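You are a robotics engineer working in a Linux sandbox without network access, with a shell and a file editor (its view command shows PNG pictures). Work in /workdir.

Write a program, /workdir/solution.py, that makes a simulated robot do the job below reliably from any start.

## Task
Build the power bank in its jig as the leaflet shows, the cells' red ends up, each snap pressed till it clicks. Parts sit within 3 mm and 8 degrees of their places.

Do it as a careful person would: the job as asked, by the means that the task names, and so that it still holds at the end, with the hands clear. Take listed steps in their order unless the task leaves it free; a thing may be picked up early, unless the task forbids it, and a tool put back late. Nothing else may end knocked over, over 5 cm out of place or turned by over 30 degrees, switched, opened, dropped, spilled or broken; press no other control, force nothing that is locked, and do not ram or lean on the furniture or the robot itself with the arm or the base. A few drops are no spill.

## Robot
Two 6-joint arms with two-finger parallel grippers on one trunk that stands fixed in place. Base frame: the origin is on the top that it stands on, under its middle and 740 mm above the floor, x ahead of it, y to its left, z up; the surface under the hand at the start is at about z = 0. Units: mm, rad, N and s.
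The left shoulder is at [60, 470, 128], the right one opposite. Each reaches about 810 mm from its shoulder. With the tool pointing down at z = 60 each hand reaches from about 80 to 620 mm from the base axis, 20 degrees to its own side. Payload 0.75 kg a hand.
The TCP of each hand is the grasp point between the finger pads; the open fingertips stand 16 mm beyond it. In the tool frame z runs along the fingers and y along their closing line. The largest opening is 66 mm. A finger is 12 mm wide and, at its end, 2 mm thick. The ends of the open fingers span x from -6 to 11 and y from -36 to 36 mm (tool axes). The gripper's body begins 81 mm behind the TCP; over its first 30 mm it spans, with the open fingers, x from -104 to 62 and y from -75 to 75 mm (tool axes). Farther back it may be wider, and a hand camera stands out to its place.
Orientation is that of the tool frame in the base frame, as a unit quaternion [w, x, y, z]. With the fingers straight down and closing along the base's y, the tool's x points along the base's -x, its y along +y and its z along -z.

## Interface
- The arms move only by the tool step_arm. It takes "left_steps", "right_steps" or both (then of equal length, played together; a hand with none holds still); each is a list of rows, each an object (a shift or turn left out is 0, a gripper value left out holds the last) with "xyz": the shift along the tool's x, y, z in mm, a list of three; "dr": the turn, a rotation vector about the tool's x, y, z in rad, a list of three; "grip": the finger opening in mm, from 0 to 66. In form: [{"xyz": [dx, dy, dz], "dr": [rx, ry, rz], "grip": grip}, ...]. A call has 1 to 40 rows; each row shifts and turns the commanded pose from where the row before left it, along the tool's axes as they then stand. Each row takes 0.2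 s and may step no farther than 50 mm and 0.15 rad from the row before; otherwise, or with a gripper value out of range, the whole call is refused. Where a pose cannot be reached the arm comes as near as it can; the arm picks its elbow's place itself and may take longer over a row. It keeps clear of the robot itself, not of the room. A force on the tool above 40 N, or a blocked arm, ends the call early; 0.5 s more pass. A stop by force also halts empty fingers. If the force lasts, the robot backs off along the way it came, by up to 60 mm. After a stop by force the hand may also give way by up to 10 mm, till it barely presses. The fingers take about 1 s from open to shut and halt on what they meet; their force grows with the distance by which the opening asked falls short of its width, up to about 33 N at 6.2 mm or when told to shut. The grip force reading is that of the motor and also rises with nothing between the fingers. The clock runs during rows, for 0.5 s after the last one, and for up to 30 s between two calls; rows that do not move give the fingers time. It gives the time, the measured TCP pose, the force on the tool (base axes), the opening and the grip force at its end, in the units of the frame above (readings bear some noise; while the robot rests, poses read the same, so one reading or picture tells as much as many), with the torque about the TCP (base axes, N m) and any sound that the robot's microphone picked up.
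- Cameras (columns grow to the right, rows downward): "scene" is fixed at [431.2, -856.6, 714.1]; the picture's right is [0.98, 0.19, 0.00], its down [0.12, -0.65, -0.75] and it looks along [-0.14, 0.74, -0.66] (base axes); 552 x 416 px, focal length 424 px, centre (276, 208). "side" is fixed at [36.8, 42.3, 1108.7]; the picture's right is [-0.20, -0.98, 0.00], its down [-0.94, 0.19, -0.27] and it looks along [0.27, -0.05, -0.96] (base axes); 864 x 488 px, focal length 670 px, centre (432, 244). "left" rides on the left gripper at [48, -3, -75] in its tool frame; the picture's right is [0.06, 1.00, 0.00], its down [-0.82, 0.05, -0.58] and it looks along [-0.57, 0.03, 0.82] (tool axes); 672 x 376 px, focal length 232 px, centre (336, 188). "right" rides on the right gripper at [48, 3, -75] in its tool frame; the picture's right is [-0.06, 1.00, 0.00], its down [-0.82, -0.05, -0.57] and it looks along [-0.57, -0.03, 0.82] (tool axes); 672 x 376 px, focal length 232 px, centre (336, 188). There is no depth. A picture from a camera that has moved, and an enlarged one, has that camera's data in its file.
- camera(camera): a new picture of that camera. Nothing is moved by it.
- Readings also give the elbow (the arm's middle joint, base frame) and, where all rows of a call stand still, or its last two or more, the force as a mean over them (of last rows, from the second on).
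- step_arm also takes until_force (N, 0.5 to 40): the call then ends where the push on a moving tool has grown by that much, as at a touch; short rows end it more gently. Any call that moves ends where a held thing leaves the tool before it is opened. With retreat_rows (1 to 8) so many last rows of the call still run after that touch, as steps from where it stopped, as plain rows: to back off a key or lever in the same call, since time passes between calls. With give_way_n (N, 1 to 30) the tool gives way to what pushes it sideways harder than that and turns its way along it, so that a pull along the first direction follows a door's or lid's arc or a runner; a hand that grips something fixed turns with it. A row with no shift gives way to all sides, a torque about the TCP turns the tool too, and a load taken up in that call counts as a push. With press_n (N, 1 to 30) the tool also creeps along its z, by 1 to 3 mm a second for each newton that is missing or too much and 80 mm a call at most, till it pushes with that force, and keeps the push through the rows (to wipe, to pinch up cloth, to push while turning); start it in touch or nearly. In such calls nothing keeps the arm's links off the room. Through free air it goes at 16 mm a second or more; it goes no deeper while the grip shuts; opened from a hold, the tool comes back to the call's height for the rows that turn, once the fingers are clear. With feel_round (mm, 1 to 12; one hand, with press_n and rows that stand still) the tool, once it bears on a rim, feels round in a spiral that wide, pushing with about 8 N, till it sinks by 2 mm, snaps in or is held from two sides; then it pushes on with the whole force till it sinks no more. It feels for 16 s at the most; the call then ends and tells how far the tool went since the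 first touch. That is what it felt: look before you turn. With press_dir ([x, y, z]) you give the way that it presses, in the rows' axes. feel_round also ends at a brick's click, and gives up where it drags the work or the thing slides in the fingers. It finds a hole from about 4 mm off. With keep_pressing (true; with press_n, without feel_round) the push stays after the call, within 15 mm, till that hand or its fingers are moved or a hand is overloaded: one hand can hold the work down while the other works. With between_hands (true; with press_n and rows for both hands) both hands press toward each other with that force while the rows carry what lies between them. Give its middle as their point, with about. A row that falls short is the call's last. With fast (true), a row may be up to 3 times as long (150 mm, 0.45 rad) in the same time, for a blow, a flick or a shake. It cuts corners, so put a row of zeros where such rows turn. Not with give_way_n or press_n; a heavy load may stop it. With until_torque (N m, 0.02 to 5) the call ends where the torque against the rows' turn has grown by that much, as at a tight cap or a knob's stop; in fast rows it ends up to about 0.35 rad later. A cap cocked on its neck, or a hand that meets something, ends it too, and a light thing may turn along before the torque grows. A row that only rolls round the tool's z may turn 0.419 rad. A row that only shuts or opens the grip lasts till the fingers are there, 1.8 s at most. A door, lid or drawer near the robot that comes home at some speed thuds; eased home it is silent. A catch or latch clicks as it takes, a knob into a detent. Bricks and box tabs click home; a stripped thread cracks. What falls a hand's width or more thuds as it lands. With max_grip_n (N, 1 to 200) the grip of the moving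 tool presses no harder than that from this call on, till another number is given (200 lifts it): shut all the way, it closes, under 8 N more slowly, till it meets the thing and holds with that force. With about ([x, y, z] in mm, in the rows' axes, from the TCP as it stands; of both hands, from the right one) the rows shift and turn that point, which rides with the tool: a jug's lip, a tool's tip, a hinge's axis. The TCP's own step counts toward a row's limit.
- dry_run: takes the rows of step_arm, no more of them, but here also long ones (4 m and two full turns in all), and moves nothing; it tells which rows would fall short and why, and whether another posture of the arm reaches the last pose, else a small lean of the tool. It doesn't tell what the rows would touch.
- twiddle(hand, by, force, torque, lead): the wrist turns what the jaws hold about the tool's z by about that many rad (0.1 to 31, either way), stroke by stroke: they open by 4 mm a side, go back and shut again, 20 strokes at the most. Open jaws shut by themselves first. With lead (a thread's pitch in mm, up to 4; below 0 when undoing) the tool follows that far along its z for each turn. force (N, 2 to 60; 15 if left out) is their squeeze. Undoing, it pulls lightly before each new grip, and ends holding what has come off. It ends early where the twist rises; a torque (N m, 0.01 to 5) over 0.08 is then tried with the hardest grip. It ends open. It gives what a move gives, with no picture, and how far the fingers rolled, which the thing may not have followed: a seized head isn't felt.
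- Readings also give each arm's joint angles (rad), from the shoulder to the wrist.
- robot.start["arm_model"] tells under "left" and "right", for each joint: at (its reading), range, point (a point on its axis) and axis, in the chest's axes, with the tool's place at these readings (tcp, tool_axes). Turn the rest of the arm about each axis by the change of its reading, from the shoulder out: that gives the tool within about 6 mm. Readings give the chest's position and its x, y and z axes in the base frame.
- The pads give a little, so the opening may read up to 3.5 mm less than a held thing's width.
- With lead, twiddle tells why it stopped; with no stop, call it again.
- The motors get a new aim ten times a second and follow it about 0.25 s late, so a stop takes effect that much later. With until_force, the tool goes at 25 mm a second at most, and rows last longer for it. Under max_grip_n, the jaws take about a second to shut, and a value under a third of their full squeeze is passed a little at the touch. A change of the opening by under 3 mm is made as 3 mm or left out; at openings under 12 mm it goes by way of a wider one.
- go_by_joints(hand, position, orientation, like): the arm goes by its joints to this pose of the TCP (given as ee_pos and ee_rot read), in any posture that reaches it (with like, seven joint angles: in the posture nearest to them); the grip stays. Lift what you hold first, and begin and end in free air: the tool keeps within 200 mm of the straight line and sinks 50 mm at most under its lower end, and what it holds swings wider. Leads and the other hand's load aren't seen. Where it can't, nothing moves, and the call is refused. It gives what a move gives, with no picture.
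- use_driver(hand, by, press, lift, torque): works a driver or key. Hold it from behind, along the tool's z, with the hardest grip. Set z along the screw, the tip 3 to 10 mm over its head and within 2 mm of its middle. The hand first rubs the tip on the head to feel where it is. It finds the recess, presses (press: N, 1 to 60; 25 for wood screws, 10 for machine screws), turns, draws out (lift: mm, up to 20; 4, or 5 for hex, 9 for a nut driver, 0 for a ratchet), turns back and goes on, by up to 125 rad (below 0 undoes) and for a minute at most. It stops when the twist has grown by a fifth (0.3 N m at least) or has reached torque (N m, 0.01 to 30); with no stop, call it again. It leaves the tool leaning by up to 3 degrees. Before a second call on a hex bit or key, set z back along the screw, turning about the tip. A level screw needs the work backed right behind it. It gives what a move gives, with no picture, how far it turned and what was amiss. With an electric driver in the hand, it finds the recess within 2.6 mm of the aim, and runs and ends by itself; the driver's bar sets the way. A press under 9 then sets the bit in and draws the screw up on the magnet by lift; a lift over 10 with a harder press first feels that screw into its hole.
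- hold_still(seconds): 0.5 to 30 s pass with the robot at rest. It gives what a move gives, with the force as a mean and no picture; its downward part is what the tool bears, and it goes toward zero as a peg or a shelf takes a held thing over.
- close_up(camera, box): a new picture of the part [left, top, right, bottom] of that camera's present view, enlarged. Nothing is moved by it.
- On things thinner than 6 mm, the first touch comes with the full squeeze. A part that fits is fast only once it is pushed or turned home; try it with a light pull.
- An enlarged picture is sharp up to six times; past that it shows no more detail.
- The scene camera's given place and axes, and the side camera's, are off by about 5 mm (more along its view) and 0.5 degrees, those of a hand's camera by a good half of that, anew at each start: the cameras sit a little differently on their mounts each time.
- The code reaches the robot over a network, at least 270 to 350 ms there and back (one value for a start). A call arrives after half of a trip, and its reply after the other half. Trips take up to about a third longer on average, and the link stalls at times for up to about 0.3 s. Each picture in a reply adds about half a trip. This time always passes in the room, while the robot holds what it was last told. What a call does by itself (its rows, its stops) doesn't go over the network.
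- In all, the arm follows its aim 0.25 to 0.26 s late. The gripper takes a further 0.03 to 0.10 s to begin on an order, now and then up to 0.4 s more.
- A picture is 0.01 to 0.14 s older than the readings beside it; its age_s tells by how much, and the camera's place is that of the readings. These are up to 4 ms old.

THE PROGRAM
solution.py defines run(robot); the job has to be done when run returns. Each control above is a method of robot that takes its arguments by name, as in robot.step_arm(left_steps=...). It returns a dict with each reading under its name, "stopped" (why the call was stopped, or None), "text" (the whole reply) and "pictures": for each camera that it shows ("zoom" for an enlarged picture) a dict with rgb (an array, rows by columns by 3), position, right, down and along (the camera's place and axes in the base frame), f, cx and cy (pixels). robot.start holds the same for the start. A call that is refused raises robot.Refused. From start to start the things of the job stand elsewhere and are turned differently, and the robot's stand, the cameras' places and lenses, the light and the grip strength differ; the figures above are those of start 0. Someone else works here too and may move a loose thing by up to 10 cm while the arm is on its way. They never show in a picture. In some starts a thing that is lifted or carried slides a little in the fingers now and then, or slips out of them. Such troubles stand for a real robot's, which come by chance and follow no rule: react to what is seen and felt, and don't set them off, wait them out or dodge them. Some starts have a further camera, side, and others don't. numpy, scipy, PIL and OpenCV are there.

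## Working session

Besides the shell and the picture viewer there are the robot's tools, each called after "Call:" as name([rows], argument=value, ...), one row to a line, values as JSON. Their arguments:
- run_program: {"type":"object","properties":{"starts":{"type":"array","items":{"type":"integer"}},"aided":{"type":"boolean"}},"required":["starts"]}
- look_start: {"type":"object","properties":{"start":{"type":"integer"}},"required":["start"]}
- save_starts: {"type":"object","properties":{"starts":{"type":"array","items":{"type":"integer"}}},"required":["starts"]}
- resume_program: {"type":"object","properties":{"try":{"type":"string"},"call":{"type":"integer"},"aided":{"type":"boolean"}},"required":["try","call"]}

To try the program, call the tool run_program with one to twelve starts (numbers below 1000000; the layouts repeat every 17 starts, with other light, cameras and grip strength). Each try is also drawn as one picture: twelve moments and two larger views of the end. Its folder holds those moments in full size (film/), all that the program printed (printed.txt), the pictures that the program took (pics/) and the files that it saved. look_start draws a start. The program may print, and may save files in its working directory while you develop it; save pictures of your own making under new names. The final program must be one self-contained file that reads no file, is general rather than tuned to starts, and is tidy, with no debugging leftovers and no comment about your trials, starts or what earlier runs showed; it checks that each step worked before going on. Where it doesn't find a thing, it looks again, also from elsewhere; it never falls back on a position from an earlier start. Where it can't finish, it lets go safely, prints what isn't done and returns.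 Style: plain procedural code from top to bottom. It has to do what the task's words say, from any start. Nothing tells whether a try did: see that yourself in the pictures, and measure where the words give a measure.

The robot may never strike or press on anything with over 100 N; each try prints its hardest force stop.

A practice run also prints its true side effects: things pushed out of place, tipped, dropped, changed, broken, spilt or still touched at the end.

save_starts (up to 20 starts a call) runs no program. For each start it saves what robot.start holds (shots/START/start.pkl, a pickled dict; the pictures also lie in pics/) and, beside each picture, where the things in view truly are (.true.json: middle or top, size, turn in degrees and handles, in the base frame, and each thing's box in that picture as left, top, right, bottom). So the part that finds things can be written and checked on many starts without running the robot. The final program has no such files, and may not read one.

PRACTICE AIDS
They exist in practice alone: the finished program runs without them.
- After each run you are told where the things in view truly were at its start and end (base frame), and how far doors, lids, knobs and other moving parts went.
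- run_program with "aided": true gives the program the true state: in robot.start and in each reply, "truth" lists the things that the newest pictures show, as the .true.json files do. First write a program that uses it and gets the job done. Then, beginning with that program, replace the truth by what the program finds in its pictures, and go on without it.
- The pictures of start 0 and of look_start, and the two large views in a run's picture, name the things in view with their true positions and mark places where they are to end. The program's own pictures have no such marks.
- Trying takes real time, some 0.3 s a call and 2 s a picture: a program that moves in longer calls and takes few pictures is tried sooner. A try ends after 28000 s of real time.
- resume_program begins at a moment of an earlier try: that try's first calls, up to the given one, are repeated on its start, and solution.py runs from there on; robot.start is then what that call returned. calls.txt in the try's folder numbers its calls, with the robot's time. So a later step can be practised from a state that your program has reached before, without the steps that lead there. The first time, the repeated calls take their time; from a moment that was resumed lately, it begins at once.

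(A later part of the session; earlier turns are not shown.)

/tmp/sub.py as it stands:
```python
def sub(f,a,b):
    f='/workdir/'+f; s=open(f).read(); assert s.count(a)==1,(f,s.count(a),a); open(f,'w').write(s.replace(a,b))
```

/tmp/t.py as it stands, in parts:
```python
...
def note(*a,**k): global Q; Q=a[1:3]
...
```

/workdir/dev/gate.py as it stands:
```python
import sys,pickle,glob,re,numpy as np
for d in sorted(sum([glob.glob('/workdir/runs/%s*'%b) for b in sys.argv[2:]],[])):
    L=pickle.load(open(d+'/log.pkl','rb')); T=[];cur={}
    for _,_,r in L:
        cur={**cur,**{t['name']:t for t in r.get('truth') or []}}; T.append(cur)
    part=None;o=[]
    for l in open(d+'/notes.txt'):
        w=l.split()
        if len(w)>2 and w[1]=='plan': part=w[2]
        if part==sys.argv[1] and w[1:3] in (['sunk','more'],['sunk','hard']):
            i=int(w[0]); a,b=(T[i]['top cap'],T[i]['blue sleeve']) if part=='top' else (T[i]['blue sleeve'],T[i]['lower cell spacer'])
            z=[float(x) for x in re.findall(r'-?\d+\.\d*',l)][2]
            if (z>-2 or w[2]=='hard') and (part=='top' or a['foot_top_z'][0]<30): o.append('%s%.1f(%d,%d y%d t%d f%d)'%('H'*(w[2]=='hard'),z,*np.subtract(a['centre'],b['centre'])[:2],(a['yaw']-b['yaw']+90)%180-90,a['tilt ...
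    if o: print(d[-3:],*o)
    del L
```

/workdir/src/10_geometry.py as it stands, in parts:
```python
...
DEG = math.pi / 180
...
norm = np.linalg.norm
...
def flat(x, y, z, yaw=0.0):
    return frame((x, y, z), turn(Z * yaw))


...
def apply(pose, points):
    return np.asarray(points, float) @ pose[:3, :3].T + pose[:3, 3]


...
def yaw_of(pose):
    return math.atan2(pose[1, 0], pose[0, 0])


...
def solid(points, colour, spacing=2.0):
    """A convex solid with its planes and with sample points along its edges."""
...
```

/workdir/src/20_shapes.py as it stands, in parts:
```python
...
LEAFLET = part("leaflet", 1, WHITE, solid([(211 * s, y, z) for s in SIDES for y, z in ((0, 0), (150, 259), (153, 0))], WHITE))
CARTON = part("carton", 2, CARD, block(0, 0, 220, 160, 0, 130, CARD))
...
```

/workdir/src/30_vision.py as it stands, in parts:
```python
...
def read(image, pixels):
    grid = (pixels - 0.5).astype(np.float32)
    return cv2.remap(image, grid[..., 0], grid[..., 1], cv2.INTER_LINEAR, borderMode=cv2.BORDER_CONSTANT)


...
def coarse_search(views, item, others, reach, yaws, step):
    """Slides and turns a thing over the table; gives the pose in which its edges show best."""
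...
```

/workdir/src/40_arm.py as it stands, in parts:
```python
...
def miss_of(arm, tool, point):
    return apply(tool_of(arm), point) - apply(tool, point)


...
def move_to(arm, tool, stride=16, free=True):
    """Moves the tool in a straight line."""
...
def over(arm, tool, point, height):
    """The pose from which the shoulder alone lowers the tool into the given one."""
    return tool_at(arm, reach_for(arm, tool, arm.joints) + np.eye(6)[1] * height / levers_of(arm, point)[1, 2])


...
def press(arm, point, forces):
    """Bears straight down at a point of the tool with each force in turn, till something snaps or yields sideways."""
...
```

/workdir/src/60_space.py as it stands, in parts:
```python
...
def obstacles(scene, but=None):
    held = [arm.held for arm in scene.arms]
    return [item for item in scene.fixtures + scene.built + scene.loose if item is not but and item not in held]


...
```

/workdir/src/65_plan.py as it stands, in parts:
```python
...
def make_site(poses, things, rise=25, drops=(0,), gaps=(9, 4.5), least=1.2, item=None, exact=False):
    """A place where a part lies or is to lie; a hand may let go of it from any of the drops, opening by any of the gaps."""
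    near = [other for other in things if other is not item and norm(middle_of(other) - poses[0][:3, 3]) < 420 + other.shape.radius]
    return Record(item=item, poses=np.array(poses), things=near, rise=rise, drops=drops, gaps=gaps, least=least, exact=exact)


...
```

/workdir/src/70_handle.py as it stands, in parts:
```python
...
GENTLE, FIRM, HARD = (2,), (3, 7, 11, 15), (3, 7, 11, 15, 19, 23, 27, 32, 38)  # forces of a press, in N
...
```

```bash
cd /workdir && cmp solution.py solution_029.py && echo same && wc -l solution.py src/*.py && diff -ru src_028 src; grep -n "def pass_gate" -A75 src/*.py
```

```text
same
  2122 solution.py
   231 src/10_geometry.py
    89 src/20_shapes.py
   172 src/30_vision.py
   306 src/40_arm.py
    44 src/50_eyes.py
    68 src/52_calibrate.py
   255 src/55_find.py
   170 src/58_survey.py
   103 src/60_space.py
   200 src/65_plan.py
   323 src/70_handle.py
   193 src/80_job.py
  4276 total
diff -ru src_028/10_geometry.py src/10_geometry.py
--- src_028/10_geometry.py	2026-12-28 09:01:23.649724355 +0000
+++ src/10_geometry.py	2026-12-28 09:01:47.056600647 +0000
@@ -1,3 +1,9 @@
+"""Builds the power bank in its jig.
+
+The hand cameras look at the jig from several sides to learn the errors of both arms, then find the furniture and the
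+parts by fitting their shapes to the edges in the pictures. Each part is taken, looked at in the hand, lowered into its
+seat and checked there by sight and, if it snaps, by its click. After a setback the part is looked for and tried anew.
+"""
 import itertools
 import math
 
diff -ru src_028/52_calibrate.py src/52_calibrate.py
--- src_028/52_calibrate.py	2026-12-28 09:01:23.649519125 +0000
+++ src/52_calibrate.py	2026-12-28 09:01:47.036851273 +0000
@@ -27,8 +27,8 @@
     return result
 
 
-def note_jig(scene, result):
-    """Notes in a picture where the jig lies in the camera's axes."""
+def record_jig(scene, result):
+    """Keeps for the calibration where a picture shows the jig, in the camera's axes."""
     view = result.view
     lever = np.eye(6)
     lever[:3, 3:] = np.cross(np.eye(3), result.pose[:3, 3] - view.pose[:3, 3]).T
diff -ru src_028/58_survey.py src/58_survey.py
--- src_028/58_survey.py	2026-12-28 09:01:23.649607275 +0000
+++ src/58_survey.py	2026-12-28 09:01:47.037117403 +0000
@@ -32,7 +32,7 @@
     if not found or found[0].score < 0.3:
         raise Setback("the jig is not to be seen")
     scene.jig.pose = flat(*found[0].pose[:2, 3], 0, yaw_of(found[0].pose))
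-    note_jig(scene, found[0])
+    record_jig(scene, found[0])
     adjust(scene)
 
 
@@ -49,7 +49,7 @@
         if result.score < 0.4:
             result = max([result] + spot_jig(views[-1:]), key=lambda found: found.score)
         if result.score > 0.33:
-            note_jig(scene, result)
+            record_jig(scene, result)
             adjust(scene)
             good += 1
     swing_to(arm, arm.rest)
diff -ru src_028/70_handle.py src/70_handle.py
--- src_028/70_handle.py	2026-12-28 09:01:23.649634185 +0000
+++ src/70_handle.py	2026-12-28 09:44:57.724230786 +0000
@@ -39,6 +39,13 @@
     return carry @ np.diag(np.r_[slide / 2, 0.6, slide / 2, np.array([wobble, slide ** 2 / 16, wobble]) * DEG] ** 2) @ carry.T
 
 
+def flat_on_pads(arm, pose):
+    """The pose of the held part, turned so that the faces that it is held by lie flat on the pads."""
+    tool = tool_of(arm)
+    pivot, cocked = apply(tool, GRIP_POINT), np.cross(pose[:3, :3] @ arm.hold.across, tool[:3, 1])
+    return frame(pivot, turn(cocked * (arm.width > 5))) @ frame(-pivot) @ pose
+
+
 def bite_of(arm):
     """How far the held part reaches in between the fingers."""
     start = TIP - 60 * Z + Y * (arm.width / 2 - 0.9)
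@@ -54,8 +61,9 @@
     guesses = [(0 * Z, 0, 3), (0 * Z, 0, 8), (6 * down, 0, 5), (12 * down, 0, 5), (8 * Z, 0, 5)]
     for shift, twist, slide in guesses + [(0 * Z, twist, 10) for twist in (15, -15, 30, -30)]:
         pose = view.tool @ frame(GRIP_POINT + shift, turn(Y * twist * DEG)) @ frame(-GRIP_POINT) @ arm.in_hand
-        result = fit([view], thing(item.shape, pose), others, grip_doubt(arm, pose, slide), slide)
-        result = fit([view], thing(item.shape, result.pose), others, grip_doubt(arm, pose, slide), 1.2, pose)
+        doubt, mean = grip_doubt(arm, pose, slide), flat_on_pads(arm, pose)
+        result = fit([view], thing(item.shape, pose), others, doubt, slide, mean)
+        result = fit([view], thing(item.shape, result.pose), others, doubt, 1.2, mean)
         if best is None or result.quality > max(best.quality + 0.1, 0.55) and result.support > best.support:
             best = result
         if best.quality > 0.7:
@@ -101,7 +109,8 @@
     note("gripped", arm.opening, hold.width, miss_of(arm, tool, TIP), arm.reply[arm.name + "_gripper_force"])
     if not max(hold.width - 4, 0.3) < arm.opening < hold.width + 2:
         raise Unseen("the fingers did not close on the %s" % item.shape.name)
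-    arm.held, arm.width, arm.hold, arm.origin = item, hold.width, Record(width=hold.width, cost=0.0, weak=hold.weak), arm.joints
+    arm.held, arm.width, arm.origin = item, hold.width, arm.joints
+    arm.hold = Record(width=hold.width, across=hold.pose[:3, 1], cost=0.0, weak=hold.weak)
     arm.in_hand = frame(-Y * apply(inverse(tool_of(arm)) @ tool, TIP)[1]) @ inverse(tool_of(arm)) @ item.pose @ spin
     arm.bite = bite_of(arm)
     move_to(arm, raised(tool_of(arm), 22), stride=10)
@@ -165,8 +174,14 @@
         pose = fit(views, thing(work, pose), [], spread(reach / 2, reach / 2, 0.5, 0.5), span, jig).pose
     base = joined([item for item in standing if item.shape is step.base], scene.jig.pose)
     others = [thing(item.shape, pose @ inverse(scene.jig.pose) @ item.pose) for item in standing if item.shape is not step.base]
-    result = fit(views, thing(base, pose), others, spread(0.8, 0.5, 0.15, 1), 2.5)
-    result = fit(views, thing(base, result.pose), others, spread(0.8, 0.5, 0.15, 1), 1.2, pose)
+    doubt, result = spread(0.8, 0.5, 0.15, 1), None
+    for x, y, span in ((0, 0, 2.5), (2, 0, 1.2), (-2, 0, 1.2), (0, 1.5, 1.2), (0, -1.5, 1.2)):
+        start = fit(views, thing(base, pose @ flat(x, y, 0)), others, doubt, span).pose
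+        found = fit(views, thing(base, start), others, doubt, 1.2, pose)
+        if result is None or found.quality > result.quality + 0.05 and found.support > result.support:
+            result = found
+        if result.quality > 0.85 or result.expected < 30:
+            break
     note("base", result.quality, result.support, difference(pose, jig), difference(result.pose, pose), view=views[-1], items=[thing(base, result.pose)])
     if result.quality < 0.3 and result.expected > 60:
         raise Setback("the %s is not in its place" % step.base.name)
diff -ru src_028/80_job.py src/80_job.py
--- src_028/80_job.py	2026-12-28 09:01:23.649685735 +0000
+++ src/80_job.py	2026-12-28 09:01:47.056969927 +0000
@@ -189,4 +189,5 @@
         print("The power bank is built.")
     except Setback as setback:
         print("Stopped, because %s. Not put in: %s." % (setback, ", ".join(step.model.name for step in scene.steps)))
-    finish(scene)
+    finally:
+        finish(scene)
src/70_handle.py:191:def pass_gate(scene, arm, step, seat, gate, views, jig):
src/70_handle.py-192-    """Lowers the held part past the height at which it meets the rest; gives the pose of the jig as last seen."""
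src/70_handle.py-193-    for twist in (0, 0, 0.7, -0.7, 0):
src/70_handle.py-194-        move_to(arm, over(arm, tool_for(arm, jig @ seat, gate), arm.in_hand[:3, 3], 4.5), stride=6)
src/70_handle.py-195-        sight_held(scene, arm)
src/70_handle.py-196-        jig = locate_base(scene, step, views + [look_past(scene, arm)], jig, 2)
src/70_handle.py-197-        aim, foot = tool_for(arm, jig @ seat @ flat(0, 0, 0, twist * DEG), gate), arm.in_hand[:3, 3]
src/70_handle.py-198-        if abs(difference(aim, tool_of(arm))[5]) * arm.held.shape.radius > 0.4:
src/70_handle.py-199-            move_to(arm, over(arm, aim, foot, 4.5))
src/70_handle.py-200-        trim(arm, over(arm, aim, foot, 4.5), foot, 0.5, 2)
src/70_handle.py-201-        note("over", miss_of(arm, aim, foot), arm.reply[arm.name + "_force"])
src/70_handle.py-202-        sink(arm, foot, miss_of(arm, aim, foot)[2] + min(4, gate + 1))
src/70_handle.py-203-        note("sunk", miss_of(arm, aim, foot), arm.reply[arm.name + "_force"], arm.reply.get("heard"))
src/70_handle.py-204-        if gate < 4 and (norm(miss_of(arm, aim, foot)[:2]) < 1 or snap_heard(scene)):
src/70_handle.py-205-            return jig
src/70_handle.py-206-        if gate > 4 and miss_of(arm, aim, foot)[2] > -2:
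src/70_handle.py-207-            sink(arm, foot, 4)
src/70_handle.py-208-            note("sunk more", miss_of(arm, aim, foot), arm.reply[arm.name + "_force"], arm.reply.get("heard"))
src/70_handle.py-209-        if gate > 4 and miss_of(arm, aim, foot)[2] < -2:
src/70_handle.py-210-            return jig
src/70_handle.py-211-        move_to(arm, tool_for(arm, jig @ seat, gate + 12))
src/70_handle.py-212-    raise Setback("the %s does not go in" % arm.held.shape.name)
src/70_handle.py-213-
src/70_handle.py-214-
src/70_handle.py-215-def misfit(scene, arm, step, item, seat, jig):
src/70_handle.py-216-    """Looks at a part that was let go at its seat; gives how far it is off, or None if it is not to be seen there."""
src/70_handle.py-217-    seated = thing(item.shape, jig @ seat)
src/70_handle.py-218-    view = look(arm, np.vstack([corners_of(scene.jig), surroundings(seated, 8)]))
src/70_handle.py-219-    view.fingers = view.fingers + [seated]
src/70_handle.py-220-    jig = locate_base(scene, step, [view], jig, 3)
src/70_handle.py-221-    view = look(arm, surroundings(seated, 12))
src/70_handle.py-222-    others = [thing(other.shape, jig @ inverse(scene.jig.pose) @ other.pose) for other in scene.built + [scene.jig]]
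src/70_handle.py-223-    result = fit([view], thing(item.shape, jig @ seat), others, spread(2, 6, 3, 3), 6)
src/70_handle.py-224-    result = fit([view], thing(item.shape, result.pose), others, spread(2, 6, 3, 3), 1.5, jig @ seat)
src/70_handle.py-225-    note("seated", result.quality, difference(inverse(jig) @ result.pose, seat), view=view, items=[thing(item.shape, result.pose)])
src/70_handle.py-226-    if result.quality < 0.4:
src/70_handle.py-227-        return None
src/70_handle.py-228-    pose = right_way_round(view, thing(item.shape, result.pose), others) if item.shape is CELL else result.pose
src/70_handle.py-229-    item.pose = scene.jig.pose @ inverse(jig) @ pose
src/70_handle.py-230-    return offset_from(item, scene.jig.pose @ seat)
src/70_handle.py-231-
src/70_handle.py-232-
src/70_handle.py-233-def offset_from(item, seat):
src/70_handle.py-234-    """How far a part lies beside and above a seat (mm), and how far it is turned from it (degrees)."""
src/70_handle.py-235-    shift = middle_of(item) - apply(seat, item.shape.middle)
src/70_handle.py-236-    angle = min(norm(difference(item.pose, pose)[3:]) for pose in equivalents(item.shape, seat))
src/70_handle.py-237-    return norm(shift[:2]), shift[2], (tilt_of(item.pose) if item.shape.repeats == ROUND else angle) / DEG
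src/70_handle.py-238-
src/70_handle.py-239-
src/70_handle.py-240-def press_home(scene, item, spot, forces):
src/70_handle.py-241-    """Presses on a spot of a part with the shut fingertips, or with one on either wall of the sleeve; gives the arm that did."""
src/70_handle.py-242-    span, yaws = (66, (-145, -35, 35, 145)) if item.shape is SLEEVE else (0, range(0, 360, 15))
src/70_handle.py-243-    site = make_site([flat(*apply(item.pose, spot) + 3 * Z, yaw_of(item.pose) + yaw * DEG) for yaw in yaws], obstacles(scene), gaps=(0,))
src/70_handle.py-244-    holds = pinches(0 * Z, (40, span, 0), 0, 0, faces=(0,))[2:-2]
src/70_handle.py-245-    plans = [plan for plan in (best_stance(arm, hold, site) for arm in scene.arms for hold in holds) if plan]
src/70_handle.py-246-    if not plans:
src/70_handle.py-247-        raise Setback("no way to press on the " + item.shape.name)
src/70_handle.py-248-    plan = min(plans, key=lambda plan: plan.cost + min(norm(plan.joints - plan.arm.joints), 2))
src/70_handle.py-249-    arm, tool = plan.arm, plan.pose @ plan.hold.pose
src/70_handle.py-250-    travel(scene, arm, reach_for(arm, raised(tool, 25), plan.joints))
src/70_handle.py-251-    set_grip(arm, 50)
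src/70_handle.py-252-    sight_part(look(arm, surroundings(item, 10)), item, neighbours(item, obstacles(scene)), 4, spread(2, 1.5, 1, 1))
src/70_handle.py-253-    arm.span = span
src/70_handle.py-254-    set_grip(arm, span)
src/70_handle.py-255-    tip = TIP + X * HALF_TIP * np.clip(-8 * tool[2, 0], -1, 1) * (span == 0)
src/70_handle.py-256-    tool = frame(apply(item.pose, spot) - apply(tool, tip)) @ tool
src/70_handle.py-257-    move_to(arm, over(arm, tool, tip, 5), stride=8)
src/70_handle.py-258-    trim(arm, over(arm, tool, tip, 5), tip, 1.2, 3)
src/70_handle.py-259-    sink(arm, tip, miss_of(arm, tool, tip)[2] + 2)
src/70_handle.py-260-    note("touch", miss_of(arm, tool, tip), arm.reply[arm.name + "_force"])
src/70_handle.py-261-    if not snap_heard(scene):
src/70_handle.py-262-        press(arm, tip, forces)
src/70_handle.py-263-    move_to(arm, raised(tool_of(arm), 35), stride=10)
src/70_handle.py-264-    set_grip(arm, 66)
src/70_handle.py-265-    return arm
src/70_handle.py-266-
```

```bash
cd /workdir && sed -n 1,190p src/70_handle.py; sed -n 266,330p src/70_handle.py
```

```text
# ---------------------------------------------------------------- taking parts and setting them down

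GENTLE, FIRM, HARD = (2,), (3, 7, 11, 15), (3, 7, 11, 15, 19, 23, 27, 32, 38)  # forces of a press, in N


def surroundings(item, margin):
    return np.vstack([corners_of(item) + margin * np.array([x, y, 0]) for x, y in CORNERS])


def sight_part(view, item, others, reach, prior):
    """Corrects the pose of a part from a picture; gives the fit."""
    spins = item.shape.repeats == ROUND and abs(item.pose[2, 2]) > 0.9
    yaws = [0] if spins or reach < 5 else np.array([-8, -4, 0, 4, 8]) * DEG
    result = judge(view, item, others, reach, yaws, prior)
    note("sight", item.shape.name, result.score, result.quality, difference(result.pose, item.pose), view=view, items=[thing(item.shape, result.pose)])
    if result.score < 0.35 and result.quality < 0.7:
        raise Unseen("the %s is not where it was" % item.shape.name)
    result = fit([view], thing(item.shape, result.pose), others, prior, 1.2, item.pose)
    item.pose = result.pose
    return result


def right_way_round(view, item, others):
    """The pose, among those that fill the same space, that a picture bears out best."""
    if item.shape is SLEEVE:
        return read_lettering([view], item)
    poses = [item.pose] + flips_of(item)
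    evidence = [judge(view, thing(item.shape, pose), others, 3, [0], spread(2, 1.5, 2, 2)).evidence for pose in poses]
    note("flips", np.array(evidence))
    return poses[np.argmax([1.2 * evidence[0]] + evidence[1:])]


def grip_doubt(arm, pose, slide):
    """The covariance of a pose for a held part that may have slid so far between the pads, and turned there."""
    tool, wobble = tool_of(arm), 0.7 if arm.width > 5 else slide
    carry = np.kron(np.eye(2), tool[:3, :3])
    carry[:3, 3:] = np.cross(np.eye(3), pose[:3, 3] - apply(tool, GRIP_POINT)).T @ tool[:3, :3]
    return carry @ np.diag(np.r_[slide / 2, 0.6, slide / 2, np.array([wobble, slide ** 2 / 16, wobble]) * DEG] ** 2) @ carry.T


def flat_on_pads(arm, pose):
    """The pose of the held part, turned so that the faces that it is held by lie flat on the pads."""
    tool = tool_of(arm)
    pivot, cocked = apply(tool, GRIP_POINT), np.cross(pose[:3, :3] @ arm.hold.across, tool[:3, 1])
    return frame(pivot, turn(cocked * (arm.width > 5))) @ frame(-pivot) @ pose


def bite_of(arm):
    """How far the held part reaches in between the fingers."""
    start = TIP - 60 * Z + Y * (arm.width / 2 - 0.9)
    return 60 - min(60, *[cast(start + X * x, Z[None], [thing(arm.held.shape, arm.in_hand)])[0][0] for x in (-3, 0, 3)])


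def sight_held(scene, arm):
    """Finds how the held part sits in the hand, and whether it is still held well."""
    item, others, best = arm.held, obstacles(scene), None
    item.pose = tool_of(arm) @ arm.in_hand
    view = look(arm, surroundings(item, 8))
    down = unit(-view.tool[2, :3] * [1, 0, 1])
    guesses = [(0 * Z, 0, 3), (0 * Z, 0, 8), (6 * down, 0, 5), (12 * down, 0, 5), (8 * Z, 0, 5)]
    for shift, twist, slide in guesses + [(0 * Z, twist, 10) for twist in (15, -15, 30, -30)]:
        pose = view.tool @ frame(GRIP_POINT + shift, turn(Y * twist * DEG)) @ frame(-GRIP_POINT) @ arm.in_hand
        doubt, mean = grip_doubt(arm, pose, slide), flat_on_pads(arm, pose)
        result = fit([view], thing(item.shape, pose), others, doubt, slide, mean)
        result = fit([view], thing(item.shape, result.pose), others, doubt, 1.2, mean)
        if best is None or result.quality > max(best.quality + 0.1, 0.55) and result.support > best.support:
            best = result
        if best.quality > 0.7:
            break
    note("held", item.shape.name, best.quality, best.support, difference(inverse(view.tool) @ best.pose, arm.in_hand), bite_of(arm), view=view, items=[thing(item.shape, best.pose)])
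    if best.quality < 0.4:
        raise Setback("the %s is not to be made out in the hand" % item.shape.name)
    item.pose, arm.in_hand = best.pose, inverse(view.tool) @ best.pose
    if not arm.hold.weak and bite_of(arm) < min(0.5 * arm.bite - 0.5, 5):
        arm.hold.weak = True
        raise Setback("the %s has slid to the fingertips" % item.shape.name)


def look_past(scene, arm):
    """A picture of the work, past the held part."""
    view = look(arm, np.vstack([corners_of(item) for item in [scene.jig] + scene.built]))
    view.fingers = view.fingers + [thing(arm.held.shape, view.tool @ arm.in_hand)]
    return view


def take(scene, plan):
    """Picks a loose part up, looking at it on the way in; leaves it if it lies otherwise than the plan has it."""
    arm, hold, item = plan.arm, plan.hold, plan.site.item
    planned, spin, others = item.pose, inverse(item.pose) @ plan.pose, neighbours(item, obstacles(scene))
    travel(scene, arm, reach_for(arm, backed(plan.pose @ hold.pose, STANDOFF), plan.joints))
    arm.span = plan.opening
    set_grip(arm, arm.span)
    prior = spread(10, 4, 2, 8)
    for reach, distance in ((14, 24), (3, 0)):
        view = look(arm, surroundings(item, reach + 6))
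        prior = sight_part(view, item, others, reach, prior).covariance + np.diag(spread(0.4, 0.4, 0.2, 0.2) ** 2)
        if distance:
            item.pose = right_way_round(view, item, others)
        if norm(corners_of(item) - apply(planned, item.shape.corners), axis=1).max() > 9 + item.shape.radius / 15:
            note("lies otherwise", difference(item.pose, planned))
            return move_to(arm, backed(tool_of(arm), 0 if distance else 40))
        tool = item.pose @ spin @ hold.pose
        move_to(arm, backed(tool, distance))
        trim(arm, backed(tool, distance), TIP, 1.0 if distance == 0 else 2.0, 1.2 if distance == 0 else 4)
    if norm(miss_of(arm, tool, TIP)) > 4:
        raise Unseen("the fingers do not get round the %s" % item.shape.name)
    set_grip(arm, hold.width - 8.5 if hold.width > 22 else 0)
    note("gripped", arm.opening, hold.width, miss_of(arm, tool, TIP), arm.reply[arm.name + "_gripper_force"])
    if not max(hold.width - 4, 0.3) < arm.opening < hold.width + 2:
        raise Unseen("the fingers did not close on the %s" % item.shape.name)
    arm.held, arm.width, arm.origin = item, hold.width, arm.joints
    arm.hold = Record(width=hold.width, across=hold.pose[:3, 1], cost=0.0, weak=hold.weak)
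    arm.in_hand = frame(-Y * apply(inverse(tool_of(arm)) @ tool, TIP)[1]) @ inverse(tool_of(arm)) @ item.pose @ spin
    arm.bite = bite_of(arm)
    move_to(arm, raised(tool_of(arm), 22), stride=10)
    sight_held(scene, arm)


def let_go(arm):
    """Opens the fingers and draws them back along their own length."""
    arm.held = None
    set_grip(arm, arm.span)
    move_to(arm, backed(tool_of(arm), 45))


def tool_for(arm, pose, height=0.0):
    """The pose of the tool that puts the held part so high over the given pose."""
    return raised(pose, height) @ inverse(arm.in_hand)


def set_down(scene, plan):
    """Stands the held part on the table."""
    arm, item = plan.arm, plan.arm.held
    travel(scene, arm, reach_for(arm, tool_for(arm, plan.pose, plan.site.rise), plan.joints))
    sight_held(scene, arm)
    move_to(arm, tool_for(arm, plan.pose, 10))
    sight_held(scene, arm)
    foot = apply(inverse(tool_for(arm, plan.pose)), apply(plan.pose, item.shape.middle) * [1, 1, 0])
    move_to(arm, over(arm, tool_for(arm, plan.pose), foot, 5), stride=5)
    sink(arm, foot, miss_of(arm, tool_for(arm, plan.pose), foot)[2] + 2.5)
    press(arm, foot, GENTLE)
    note("set down", miss_of(arm, tool_for(arm, plan.pose), foot), arm.reply[arm.name + "_force"])
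    item.pose = frame(miss_of(arm, tool_for(arm, plan.pose), foot) * [1, 1, 0]) @ plan.pose
    arm.span = plan.opening
    let_go(arm)


def put_back(scene, arm):
    """Returns the held part to where it was taken from."""
    tool = tool_at(arm, arm.origin)
    travel(scene, arm, reach_for(arm, raised(tool, 22), arm.origin))
    move_to(arm, raised(tool, 1), stride=4, free=False)
    arm.held.pose = tool_of(arm) @ arm.in_hand
    let_go(arm)


def lay_down(arm):
    """Lowers the held part where the hand is till it rests on something, and lets go of it."""
    aim = tool_of(arm)
    while miss_of(arm, aim, TIP)[2] < 5:
        aim = raised(aim, -6)
        move_to(arm, aim, free=False)
    let_go(arm)


# ---------------------------------------------------------------- putting parts in their seats

def locate_base(scene, step, views, jig, reach):
    """Where the jig would lie for the arm that took these pictures, judged by what the step's part goes onto."""
    standing = [scene.jig] + scene.built
    work, pose = joined(standing, scene.jig.pose), jig
    for span in (reach, 1.5):
        pose = fit(views, thing(work, pose), [], spread(reach / 2, reach / 2, 0.5, 0.5), span, jig).pose
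    base = joined([item for item in standing if item.shape is step.base], scene.jig.pose)
    others = [thing(item.shape, pose @ inverse(scene.jig.pose) @ item.pose) for item in standing if item.shape is not step.base]
    doubt, result = spread(0.8, 0.5, 0.15, 1), None
    for x, y, span in ((0, 0, 2.5), (2, 0, 1.2), (-2, 0, 1.2), (0, 1.5, 1.2), (0, -1.5, 1.2)):
        start = fit(views, thing(base, pose @ flat(x, y, 0)), others, doubt, span).pose
        found = fit(views, thing(base, start), others, doubt, 1.2, pose)
        if result is None or found.quality > result.quality + 0.05 and found.support > result.support:
            result = found
        if result.quality > 0.85 or result.expected < 30:
            break
    note("base", result.quality, result.support, difference(pose, jig), difference(result.pose, pose), view=views[-1], items=[thing(base, result.pose)])
    if result.quality < 0.3 and result.expected > 60:
        raise Setback("the %s is not in its place" % step.base.name)
    return result.pose




def snap_heard(scene):
    return sum(arm.snaps for arm in scene.arms) > 0


def secure(scene, arm, step, item, jig):
    """Makes sure that a part that lies at its seat is home, pressing on it if it is not; then counts it as built."""
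    seat = min(equivalents(item.shape, step.seat), key=lambda pose: norm(difference(scene.jig.pose @ pose, item.pose)[3:]))
    for presses_left in (2, 1, 0):
        off = misfit(scene, arm, step, item, seat, jig)
        near = off is not None and off[0] < 3.5 and abs(off[1]) < (6 if item.shape.repeats == ROUND else 4.5) and off[2] < 8
        if step.snaps:
            home = snap_heard(scene) and (off is None or off[0] < 6 and off[2] < 15)
        else:
            home = near and off[0] < 2.6 and off[1] < 2.5 and off[2] < 4.5
        if home:
            scene.loose.remove(item)
            scene.built.append(Record(shape=item.shape, pose=scene.jig.pose @ seat, step=step))
            scene.steps.remove(step)
            return
        if off is None:
            raise Unseen("the %s is not to be seen in its seat" % item.shape.name)
        if not near or not presses_left:
            raise Stuck("the %s does not go home" % item.shape.name)
        arm, jig = press_home(scene, item, step.spot, HARD if step.snaps else FIRM[:2]), scene.jig.pose


def put_in(scene, plan, step):
    """Brings the held part into its seat and makes sure that it sits there."""
    arm, item, jig = plan.arm, plan.arm.held, scene.jig.pose
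    seat, arm.span, views = inverse(jig) @ plan.pose, plan.opening, []
    travel(scene, arm, reach_for(arm, tool_for(arm, plan.pose, step.rise), plan.joints))
    sight_held(scene, arm)
    for side in SIDES if item.shape.radius > 36 else ():
        above = tool_for(arm, plan.pose, step.rise)
        aside = frame(unit(above[:3, :2].T * [1, 1, 0]).T @ (22, 50 * side)) @ above
        joints = joints_for(arm, aside, plan.joints)
        if joints is not None and clearance(carried_points(arm, joints), obstacles(scene)) > 6:
            move_to(arm, aside)
            views.append(look_past(scene, arm))
    move_to(arm, tool_for(arm, plan.pose, step.rise))
    views.append(look_past(scene, arm))
    jig = locate_base(scene, step, views, jig, 5)
    for gate in step.gates:
        move_to(arm, tool_for(arm, jig @ seat, gate + 12), stride=10)
        jig = pass_gate(scene, arm, step, seat, gate, views, jig)
    if step.gates[-1] > 4:
        move_to(arm, tool_for(arm, jig @ seat, plan.drop - 1), stride=4, free=False)
    note("down", miss_of(arm, tool_for(arm, jig @ seat), arm.in_hand[:3, 3]), arm.reply[arm.name + "_force"])
    if miss_of(arm, tool_for(arm, jig @ seat), arm.in_hand[:3, 3])[2] > plan.drop + 6:
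        raise Setback("the %s does not go down" % item.shape.name)
    if plan.drop == 0 and not snap_heard(scene) and item.shape is not CELL and tool_of(arm)[2, 2] < -0.75:
        press(arm, arm.in_hand[:3, 3], FIRM if step.snaps else GENTLE)
    note("pressed", miss_of(arm, tool_for(arm, jig @ seat), arm.in_hand[:3, 3]), arm.snaps)
    item.pose = scene.jig.pose @ seat
    let_go(arm)
    secure(scene, arm, step, item, jig)
```

```bash
cd /workdir && grep -n "^def sink" -A60 src/40_arm.py; awk 'length>132 {print FILENAME": "FNR": "length}' src/*.py; cat dev/sub.py
```

```text
264:def sink(arm, point, depth):
265-    """Lowers a point of the tool by the shoulder alone, which keeps it on a known arc."""
266-    command, arm.sides[1] = command_of(arm), 1
267-    start = arm.joints[1] + lag_of(arm, arm.joints, np.ones(6))[1]
268-    send(arm, [np.r_[command[0], start - share * depth / levers_of(arm, point)[1, 2], command[2:]]
269-               for share in np.linspace(0, 1, 2 + round(depth / 4))])
270-
271-
272-def over(arm, tool, point, height):
273-    """The pose from which the shoulder alone lowers the tool into the given one."""
274-    return tool_at(arm, reach_for(arm, tool, arm.joints) + np.eye(6)[1] * height / levers_of(arm, point)[1, 2])
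275-
276-
277-def set_grip(arm, opening):
278-    play(arm, [{"grip": opening}, {}])
279-
280-
281-def slack_of(arm, bearing=False):
282-    """The command under which no joint pushes either way; when bearing, the shoulder is on the point of sinking."""
283-    down, up = lag_of(arm, arm.joints, np.ones(6)), lag_of(arm, arm.joints, -np.ones(6))
284-    return arm.joints + np.where((np.arange(6) == 1) & bearing, down, (down + up) / 2)
285-
286-
287-def ease_off(arm, bearing=False):
288-    command_of(arm)
289-    send(arm, [slack_of(arm, bearing)])
290-    arm.sides = np.eye(6)[1] * bearing
291-
292-
293-def press(arm, point, forces):
294-    """Bears straight down at a point of the tool with each force in turn, till something snaps or yields sideways."""
295-    command_of(arm)
296-    command, levers, start, snaps, sunk = slack_of(arm, True), levers_of(arm, point), tool_of(arm), arm.snaps, 0.0
297-    for force in forces:
298-        aim = command + change_for(levers, Z * sunk) - force * levers[:, 2] / STIFFNESS
299-        went = play(arm, rows_for(arm, [aim] * 3), may_stop=True)
300-        drift = miss_of(arm, start, point)
301-        note("  press", force, drift, arm.reply[arm.name + "_force"], arm.reply.get("heard"), str(arm.reply["stopped"])[:20])
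302-        sunk, aside = drift[2], norm(drift[:2])
303-        if arm.snaps > snaps or not went or aside > 4.5 or sunk < -7:
304-            break
305-        command = command - change_for(levers, drift * [1, 1, 0]) * max(aside - 0.5, 0) / max(aside, 0.5)
306-    ease_off(arm, bearing=True)
src/10_geometry.py: 143: 139
src/20_shapes.py: 52: 135
src/20_shapes.py: 54: 137
src/20_shapes.py: 55: 137
src/40_arm.py: 32: 139
src/55_find.py: 123: 141
src/55_find.py: 138: 140
src/55_find.py: 226: 138
src/55_find.py: 239: 139
src/58_survey.py: 6: 139
src/58_survey.py: 97: 137
src/58_survey.py: 144: 159
src/58_survey.py: 150: 133
src/58_survey.py: 170: 139
src/60_space.py: 18: 137
src/65_plan.py: 38: 137
src/65_plan.py: 39: 138
src/65_plan.py: 40: 138
src/65_plan.py: 44: 135
src/70_handle.py: 16: 151
src/70_handle.py: 71: 181
src/70_handle.py: 185: 152
src/70_handle.py: 243: 137
src/80_job.py: 56: 229
def sub(f,a,b):
    f='/workdir/'+f; s=open(f).read(); assert s.count(a)==1,(f,s.count(a),a); open(f,'w').write(s.replace(a,b))
```

```bash
cd /workdir && for s in 10_geometry.py:143 20_shapes.py:52 20_shapes.py:54 20_shapes.py:55 40_arm.py:32 55_find.py:123 55_find.py:138 55_find.py:226 55_find.py:239 58_survey.py:6 58_survey.py:97 58_survey.py:150 58_survey.py:170 60_space.py:18 65_plan.py:38 65_plan.py:39 65_plan.py:40 65_plan.py:44; do f=${s%%:*}; n=${s##*:}; echo "$s| $(sed -n ${n}p src/$f)"; done; sed -n 30,48p src/65_plan.py; python3 dev/gate.py sleeve 028 | tail -50 | cut -c1-170
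```

```text
10_geometry.py:143|     return solid([(x + r * math.cos(a), y + r * math.sin(a), z) for r, z in rings for a in np.arange(count) * 2 * math.pi / count], colour)
20_shapes.py:52| EMITTER = part("torch emitter", ROUND, (210, 198, 85), disc(0, 0, 11.9, 0, 11, STEEL, 0.5), disc(0, 0, 9.6, 11, 11.05, (210, 198, 85)))
20_shapes.py:54|               *[prism([(a * x, s * y) for a in SIDES for x, y in ((48.2, 26.7), (49.4, 27.9), (48, 28.5))], 0, 84, NAVY) for s in SIDES],
20_shapes.py:55|               *[prism([(s * x, a * y) for a in SIDES for x, y in ((48.2, 26.7), (49.4, 27.9), (50, 26.5))], 0, 84, NAVY) for s in SIDES])
40_arm.py:32|                  held=None, hold=None, in_hand=None, bite=0.0, origin=None, width=0.0, span=66.0, snaps=0, command=None, sides=np.zeros(6),
55_find.py:123|         item.pose = coarse_search(nearest, item, [], 80 if model in (CARTON, LEAFLET) else 35, turns, 7 if model in (CARTON, LEAFLET) else 5)
55_find.py:138|         shown &= cast(view.pose[:3, 3], rays_of(view, pixels), view.fingers + list(others))[0] > norm(points - view.pose[:3, 3], axis=1) - 3
55_find.py:226|             and clearance(middle[None], furniture) > 5 and cv2.pointPolygonTest(np.float32(scene.table), middle[:2].tolist(), True) > -20)
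55_find.py:239|         for pose in hunches(views, model, rest, scene, known, wanted - len(sure) + (5 if enough < 1 else 1)) if len(sure) < wanted else []:
58_survey.py:6| JIG_VIEWS = [(360, 20, 0, 0), (290, 30, 35, 0), (290, 30, -35, 0), (290, 22, 0, 90), (290, 12, 0, 165), (290, 22, 0, -90), (420, 45, 0, 0)]
58_survey.py:97|         found = sightings(scene, views, model, [resting(model, rotation) for rotation in rotations], NEEDED[model], on_pad(scene, model))
58_survey.py:150|                 note("closer", model.name, best.score, middle_of(best), round(tilt_of(best.pose) / DEG), view=close[0], items=[best])
58_survey.py:170|                 pick_out(scene, views, lost, [3, *(heights if own and on_work else ())], [*on_pad(scene, lost), *(guesses if own else ())])
60_space.py:18| FINGER_POINTS = np.vstack([surface(WEDGE, 3)[surface(WEDGE, 3)[:, 2] > -4], surface(WEDGE, 9), surface(KNUCKLE, 12), surface(SLIDE, 14)])
65_plan.py:38|     LOWER: pinches(Z * 13, (90, 47, 26), 13, 2, (0, -22, 22)) + pinches(Z * 13, (90, 26, 47), 20, 2, (0,), ACROSS_Z, flips=BOTH, cost=3),
65_plan.py:39|     CELL: pinches(Z * 32.5, (18.1, 18.1, 65), 13, 2, (0, -18, 18)) + pinches(Z * 32.5, (18.1, 18.1, 65), 11.5, 6.6, (0, -18, 18), cost=2),
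65_plan.py:40|     UPPER: pinches(Z * 7.5, (90, 47, 15), 12.5, 2, (0, -22, 22)) + pinches(Z * 7.5, (90, 15, 47), 20, 2, (0,), ACROSS_Z, (0, 2), BOTH, 3),
65_plan.py:44|     DISPLAY: pinches(Z * 5.5, (24, 16, 11), 12, 2.8, flips=BOTH) + pinches(Z * 5.5, (16, 24, 11), 12, 2.8, (0,), ACROSS_X, flips=BOTH),
    rotation = (np.eye(3) if top else turn(X * math.pi)) @ turn(X * tilt * DEG) @ turn(Z * math.pi / 2) @ DOWN @ flip
    tip = np.array([49.1 * side, 0, 84 if top else 0]) + 16 * rotation[:, 2] + Y * shift * np.sign(rotation[1, 2])
    return Record(pose=frame(tip - rotation @ TIP, rotation), width=1.8, cost=3.0, weak=True)


BOTH = (np.eye(3), HALF_TURN)
ACROSS_X, ACROSS_Z = turn(Z * math.pi / 2), turn(X * math.pi / 2)
GRASPS = {
    LOWER: pinches(Z * 13, (90, 47, 26), 13, 2, (0, -22, 22)) + pinches(Z * 13, (90, 26, 47), 20, 2, (0,), ACROSS_Z, flips=BOTH, cost=3),
    CELL: pinches(Z * 32.5, (18.1, 18.1, 65), 13, 2, (0, -18, 18)) + pinches(Z * 32.5, (18.1, 18.1, 65), 11.5, 6.6, (0, -18, 18), cost=2),
    UPPER: pinches(Z * 7.5, (90, 47, 15), 12.5, 2, (0, -22, 22)) + pinches(Z * 7.5, (90, 15, 47), 20, 2, (0,), ACROSS_Z, (0, 2), BOTH, 3),
    PLATE: pinches(Z * 1.5, (88, 44, 3), 9, -2, faces=(0, 2)) + pinches(Z * 1.5, (88, 44, 3), 9, 0.2, faces=(0, 2), cost=3),
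    CIRCUIT: pinches((-19, 0, 8.5), (13.8, 25, 12.6), 12, 2.3, faces=(0,), flips=BOTH),
    EMITTER: pinches(Z * 5.5, (12, 12, 11), 9, 2.8),
    DISPLAY: pinches(Z * 5.5, (24, 16, 11), 12, 2.8, flips=BOTH) + pinches(Z * 5.5, (16, 24, 11), 12, 2.8, (0,), ACROSS_X, flips=BOTH),
    SLEEVE: pinches(Z * 42, (100, 57, 84), 22, 2, (0, -20, 20))
            + [wall_pinch(side, top, tilt, BOTH[flip], shift) for side in SIDES for top in (True, False)
               for flip, tilt, shift in ((0, 34, -9.5), (0, 45, -5), (0, 56, 4.5), (1, 32, -3.5), (1, 38, 1), (1, 44, 6.5))],
    CAP: pinches(Z * 6.75, (100, 57, 13.5), 8.5, 2, (0, -22, 22), flips=BOTH),
100 -1.9(-3,0 y-1 t1 f20)
101 -1.2(0,1 y1 t1 f21) -1.2(0,-1 y1 t1 f21) -1.1(-1,-1 y3 t1 f20) -1.0(-1,-1 y1 t1 f20) -0.8(0,-1 y2 t1 f20) -1.0(-1,0 y2 t0 f21) -1.2(-1,0 y2 t0 f21) -1.4(-1,0 y2 t0 f2
102 -1.5(-1,1 y0 t1 f21)
t94 -1.8(0,1 y0 t1 f20) -0.8(-1,-1 y0 t1 f21) -1.1(0,0 y1 t1 f21) -0.4(1,-1 y-1 t0 f22) -1.8(-1,-2 y0 t0 f21)
t96 -0.9(-1,1 y0 t2 f21)
```

```bash
cd /workdir && cat > /tmp/e.py <<'EOF'
exec(open('/workdir/dev/sub.py').read())
f='src/70_handle.py'
sub(f,'''  # forces of a press, in N
''','''  # forces of a press, in N
NUDGES = ((0, 0, 0), (0, 0, 0), (1.3, 0, 0), (-1.3, 0, 0), (0, 0.8, 0.7), (0, -0.8, -0.7))  # of the aim at a rim, in mm and degrees
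''')
sub(f,'''    for twist in (0, 0, 0.7, -0.7, 0):
        move_to(arm, over(''','''    deep = gate > 4
    for x, y, twist in NUDGES:
        move_to(arm, over(''')
sub(f,"jig @ seat @ flat(0, 0, 0, twist * DEG), gate)","jig @ seat @ flat(x * deep, y * deep, 0, twist * DEG), gate)")
sub(f,"        if gate < 4 and (norm(","        if not deep and (norm(")
sub(f,"        if gate > 4 and miss_of(arm, aim, foot)[2] > -2:\n","        if deep and miss_of(arm, aim, foot)[2] > -2:\n")
sub(f,"        if gate > 4 and miss_of(arm, aim, foot)[2] < -2:\n","""        if deep and -2 <= miss_of(arm, aim, foot)[2] < -0.9:
            press(arm, foot, FIRM[1:3])
            note("pressed in", miss_of(arm, aim, foot), arm.reply[arm.name + "_force"], arm.reply.get("heard"))
        if deep and miss_of(arm, aim, foot)[2] < -2:
""")
sub(f,'''    site = make_site([flat(*apply(item.pose, spot) + 3 * Z, yaw_of(item.pose) + yaw * DEG) for yaw in yaws], obstacles(scene), gaps=(0,))
''','''    poses = [flat(*apply(item.pose, spot) + 3 * Z, yaw_of(item.pose) + yaw * DEG) for yaw in yaws]
    site = make_site(poses, obstacles(scene), gaps=(0,))
''')
sub('src/10_geometry.py','''    return solid([(x + r * math.cos(a), y + r * math.sin(a), z) for r, z in rings for a in np.arange(count) * 2 * math.pi / count], colour)''',
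'''    angles = np.arange(count) * 2 * math.pi / count
    return solid([(x + r * math.cos(a), y + r * math.sin(a), z) for r, z in rings for a in angles], colour)''')
sub('src/55_find.py','''        item.pose = coarse_search(nearest, item, [], 80 if model in (CARTON, LEAFLET) else 35, turns, 7 if model in (CARTON, LEAFLET) else 5)''',
'''        reach, stride = (80, 7) if model in (CARTON, LEAFLET) else (35, 5)
        item.pose = coarse_search(nearest, item, [], reach, turns, stride)''')
EOF
python3 /tmp/e.py; grep -n "gates" src/*.py | head; grep -n "def coarse_search" -A3 src/55_find.py; sed -n 114,141p src/55_find.py; sed -n 224,244p src/55_find.py;  sed -n 30,34p src/40_arm.py; sed -n 50,56p src/20_shapes.py; sed -n 4,7p src/58_survey.py; sed -n 94,99p src/58_survey.py; sed -n 164,170p src/58_survey.py
```

```text
src/70_handle.py:316:    for gate in step.gates:
src/70_handle.py:319:    if step.gates[-1] > 4:
src/80_job.py:4:def step_of(model, base, place, gates, rise, spot, drops=(0,), snaps=False):
src/80_job.py:7:    Heights over that place: gates, where it meets the rest; rise, where it is clear; drops, where it may be let go.
src/80_job.py:9:    return Record(model=model, base=base, seat=flat(*place), gates=gates, rise=rise, spot=spot, drops=drops, snaps=snaps)
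src/80_job.py:118:    search(scene, step.model, place, sorted({round(step.seat[2, 3] + step.gates[0]), round(top)}), guesses)


def find_fixture(views, model, scene):
    """Finds one of the large things, which no single picture shows whole; None if it is not there."""
    yaws = [0, math.pi / 2] if model is CARTON else [0]
    best = None
    for item in [turned(thing(model, pose), yaw) for pose in fixture_hunches(views, model, scene) for yaw in yaws]:
        nearest = sorted(views, key=lambda view: -share_shown(view, item) / pixel_size(view, item))[:5]
        turns = np.array([-20, -13, -6, 0, 6, 13, 20] if model is CARTON else [-3, 0, 3]) * DEG
        reach, stride = (80, 7) if model in (CARTON, LEAFLET) else (35, 5)
        item.pose = coarse_search(nearest, item, [], reach, turns, stride)
        for reach in (16, 8):
            result = fit(nearest, item, [], spread(25, 0.1, 0.01, 8), reach)
            item.pose = result.pose
        item.score = result.quality * min(result.support / 120, 1)
        if item.score > (best.score if best else 0.12 if model in (CARTON, LEAFLET) else 0.2):
            best = item
    return best


def share_shown(view, item, others=()):
    points = apply(item.pose, item.shape.samples[::max(1, len(item.shape.samples) // 30), :3])
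    pixels = project(view, points)
    shown = in_picture(view, pixels)
    if shown.any():
        shown &= cast(view.pose[:3, 3], rays_of(view, pixels), view.fingers + list(others))[0] > norm(points - view.pose[:3, 3], axis=1) - 3
    return shown.mean()

    borne = points[:, 2].min() < 22 or clearance(points, obstacles(scene)) < 7
    furniture = [other for other in scene.fixtures if other.shape not in (JIG, TRAY, RACK)]
    return (borne and middle[2] > -4 and clearance(middle[None], scene.built + scene.loose) > -2
            and clearance(middle[None], furniture) > 5 and cv2.pointPolygonTest(np.float32(scene.table), middle[:2].tolist(), True) > -20)


def sightings(scene, views, model, rests, wanted, guesses=(), lean=3.0, enough=0.52):
    """The parts of one kind that the pictures show in the given rests or near the guessed poses, the surest first."""
    things, sure = obstacles(scene), []
    found = [examine(views, thing(model, pose), things, 6, [0], lean) for pose in guesses]
    found = [item for item in found if could_lie(scene, item)]
    for rest in rests:
        upright = abs(rest[2, 2]) > 0.7
        quarters = range(2) if model is SLEEVE else [0] if model.repeats > 1 and upright else [0, 2]
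        yaws = [0] if model.repeats == ROUND and upright else np.array([-18, -12, -6, 0, 6, 12, 18]) * DEG
        known = [other for other in scene.loose + sure if other.shape is model or other.shape is CELL]
        for pose in hunches(views, model, rest, scene, known, wanted - len(sure) + (5 if enough < 1 else 1)) if len(sure) < wanted else []:
            item = thing(model, pose)
            if len(sure) < wanted and not any(overlap(item, other) for other in sure):
                reach = 25 if model in (CELL, SLEEVE) else 15
                tries = [examine(views, turned(item, k * math.pi / 2), things + sure, reach, yaws, lean) for k in quarters]
                 tool=frame(chest + model["tcp"], squared_up(model["tool_axes"])),
                 errors=np.zeros(11), offsets=np.zeros(6), flange=np.eye(4), lens=picture, gain=colour_gain(picture),
                 held=None, hold=None, in_hand=None, bite=0.0, origin=None, width=0.0, span=66.0, snaps=0, command=None, sides=np.zeros(6),
                 lag={side: lag.copy() for side, lag in USUAL_LAG.items()})
    arm.joints = arm.zero.copy()
               block(0, 0, 22, 14, 11, 11.05, BLACK), block(7.2, -2, 3, 4, 11.05, 11.1, TEAL),
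               *[block(x, 0, 5.2, 8.6, 11.05, 11.1, (62, 80, 86), 2) for x in (-5.5, 1)])
EMITTER = part("torch emitter", ROUND, (210, 198, 85), disc(0, 0, 11.9, 0, 11, STEEL, 0.5), disc(0, 0, 9.6, 11, 11.05, (210, 198, 85)))
SLEEVE = part("sleeve", 2, NAVY,
              *[prism([(a * x, s * y) for a in SIDES for x, y in ((48.2, 26.7), (49.4, 27.9), (48, 28.5))], 0, 84, NAVY) for s in SIDES],
              *[prism([(s * x, a * y) for a in SIDES for x, y in ((48.2, 26.7), (49.4, 27.9), (50, 26.5))], 0, 84, NAVY) for s in SIDES])
CAP = part("top cap", 1, SOOT, block(0, 0, 94.6, 51.6, 0, 5.5, BLACK), block(0, 0, 100, 57, 5.5, 13.5, SOOT, 2),
NEEDED = {SLEEVE: 1, UPPER: 1, PLATE: 1, CELL: 8, LOWER: 1, CAP: 1, CIRCUIT: 1, DISPLAY: 1, EMITTER: 1, KNOB: 1}
# distance, lean, swing and roll of the camera
JIG_VIEWS = [(360, 20, 0, 0), (290, 30, 35, 0), (290, 30, -35, 0), (290, 22, 0, 90), (290, 12, 0, 165), (290, 22, 0, -90), (420, 45, 0, 0)]
SPARE_JIG_VIEWS = [(330, 32, 0, 160), (330, 35, 20, 60), (330, 35, -20, -60), (300, 38, 0, 0)]
    note("pad", model.name, [item.score for item in found])
    if not found or found[0].score < 0.45:
        rotations = ON_SIDE[:1] if model is SLEEVE else UPRIGHT + ON_SIDE[:1] if model is CELL else UPRIGHT
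        found = sightings(scene, views, model, [resting(model, rotation) for rotation in rotations], NEEDED[model], on_pad(scene, model))
    for item in found[:NEEDED[model]]:
        if item.score > 0.33:
        views = look_over(scene, spot, 330, (-20, 20))
        if views:
            review(scene, views, spot)
            on_work = norm((spot - scene.jig.pose[:3, 3])[:2]) < 180
            for lost in [model] + [other for other in NEEDED if other is not model and missing(scene, other) > 0]:
                own = lost is model
                pick_out(scene, views, lost, [3, *(heights if own and on_work else ())], [*on_pad(scene, lost), *(guesses if own else ())])
```

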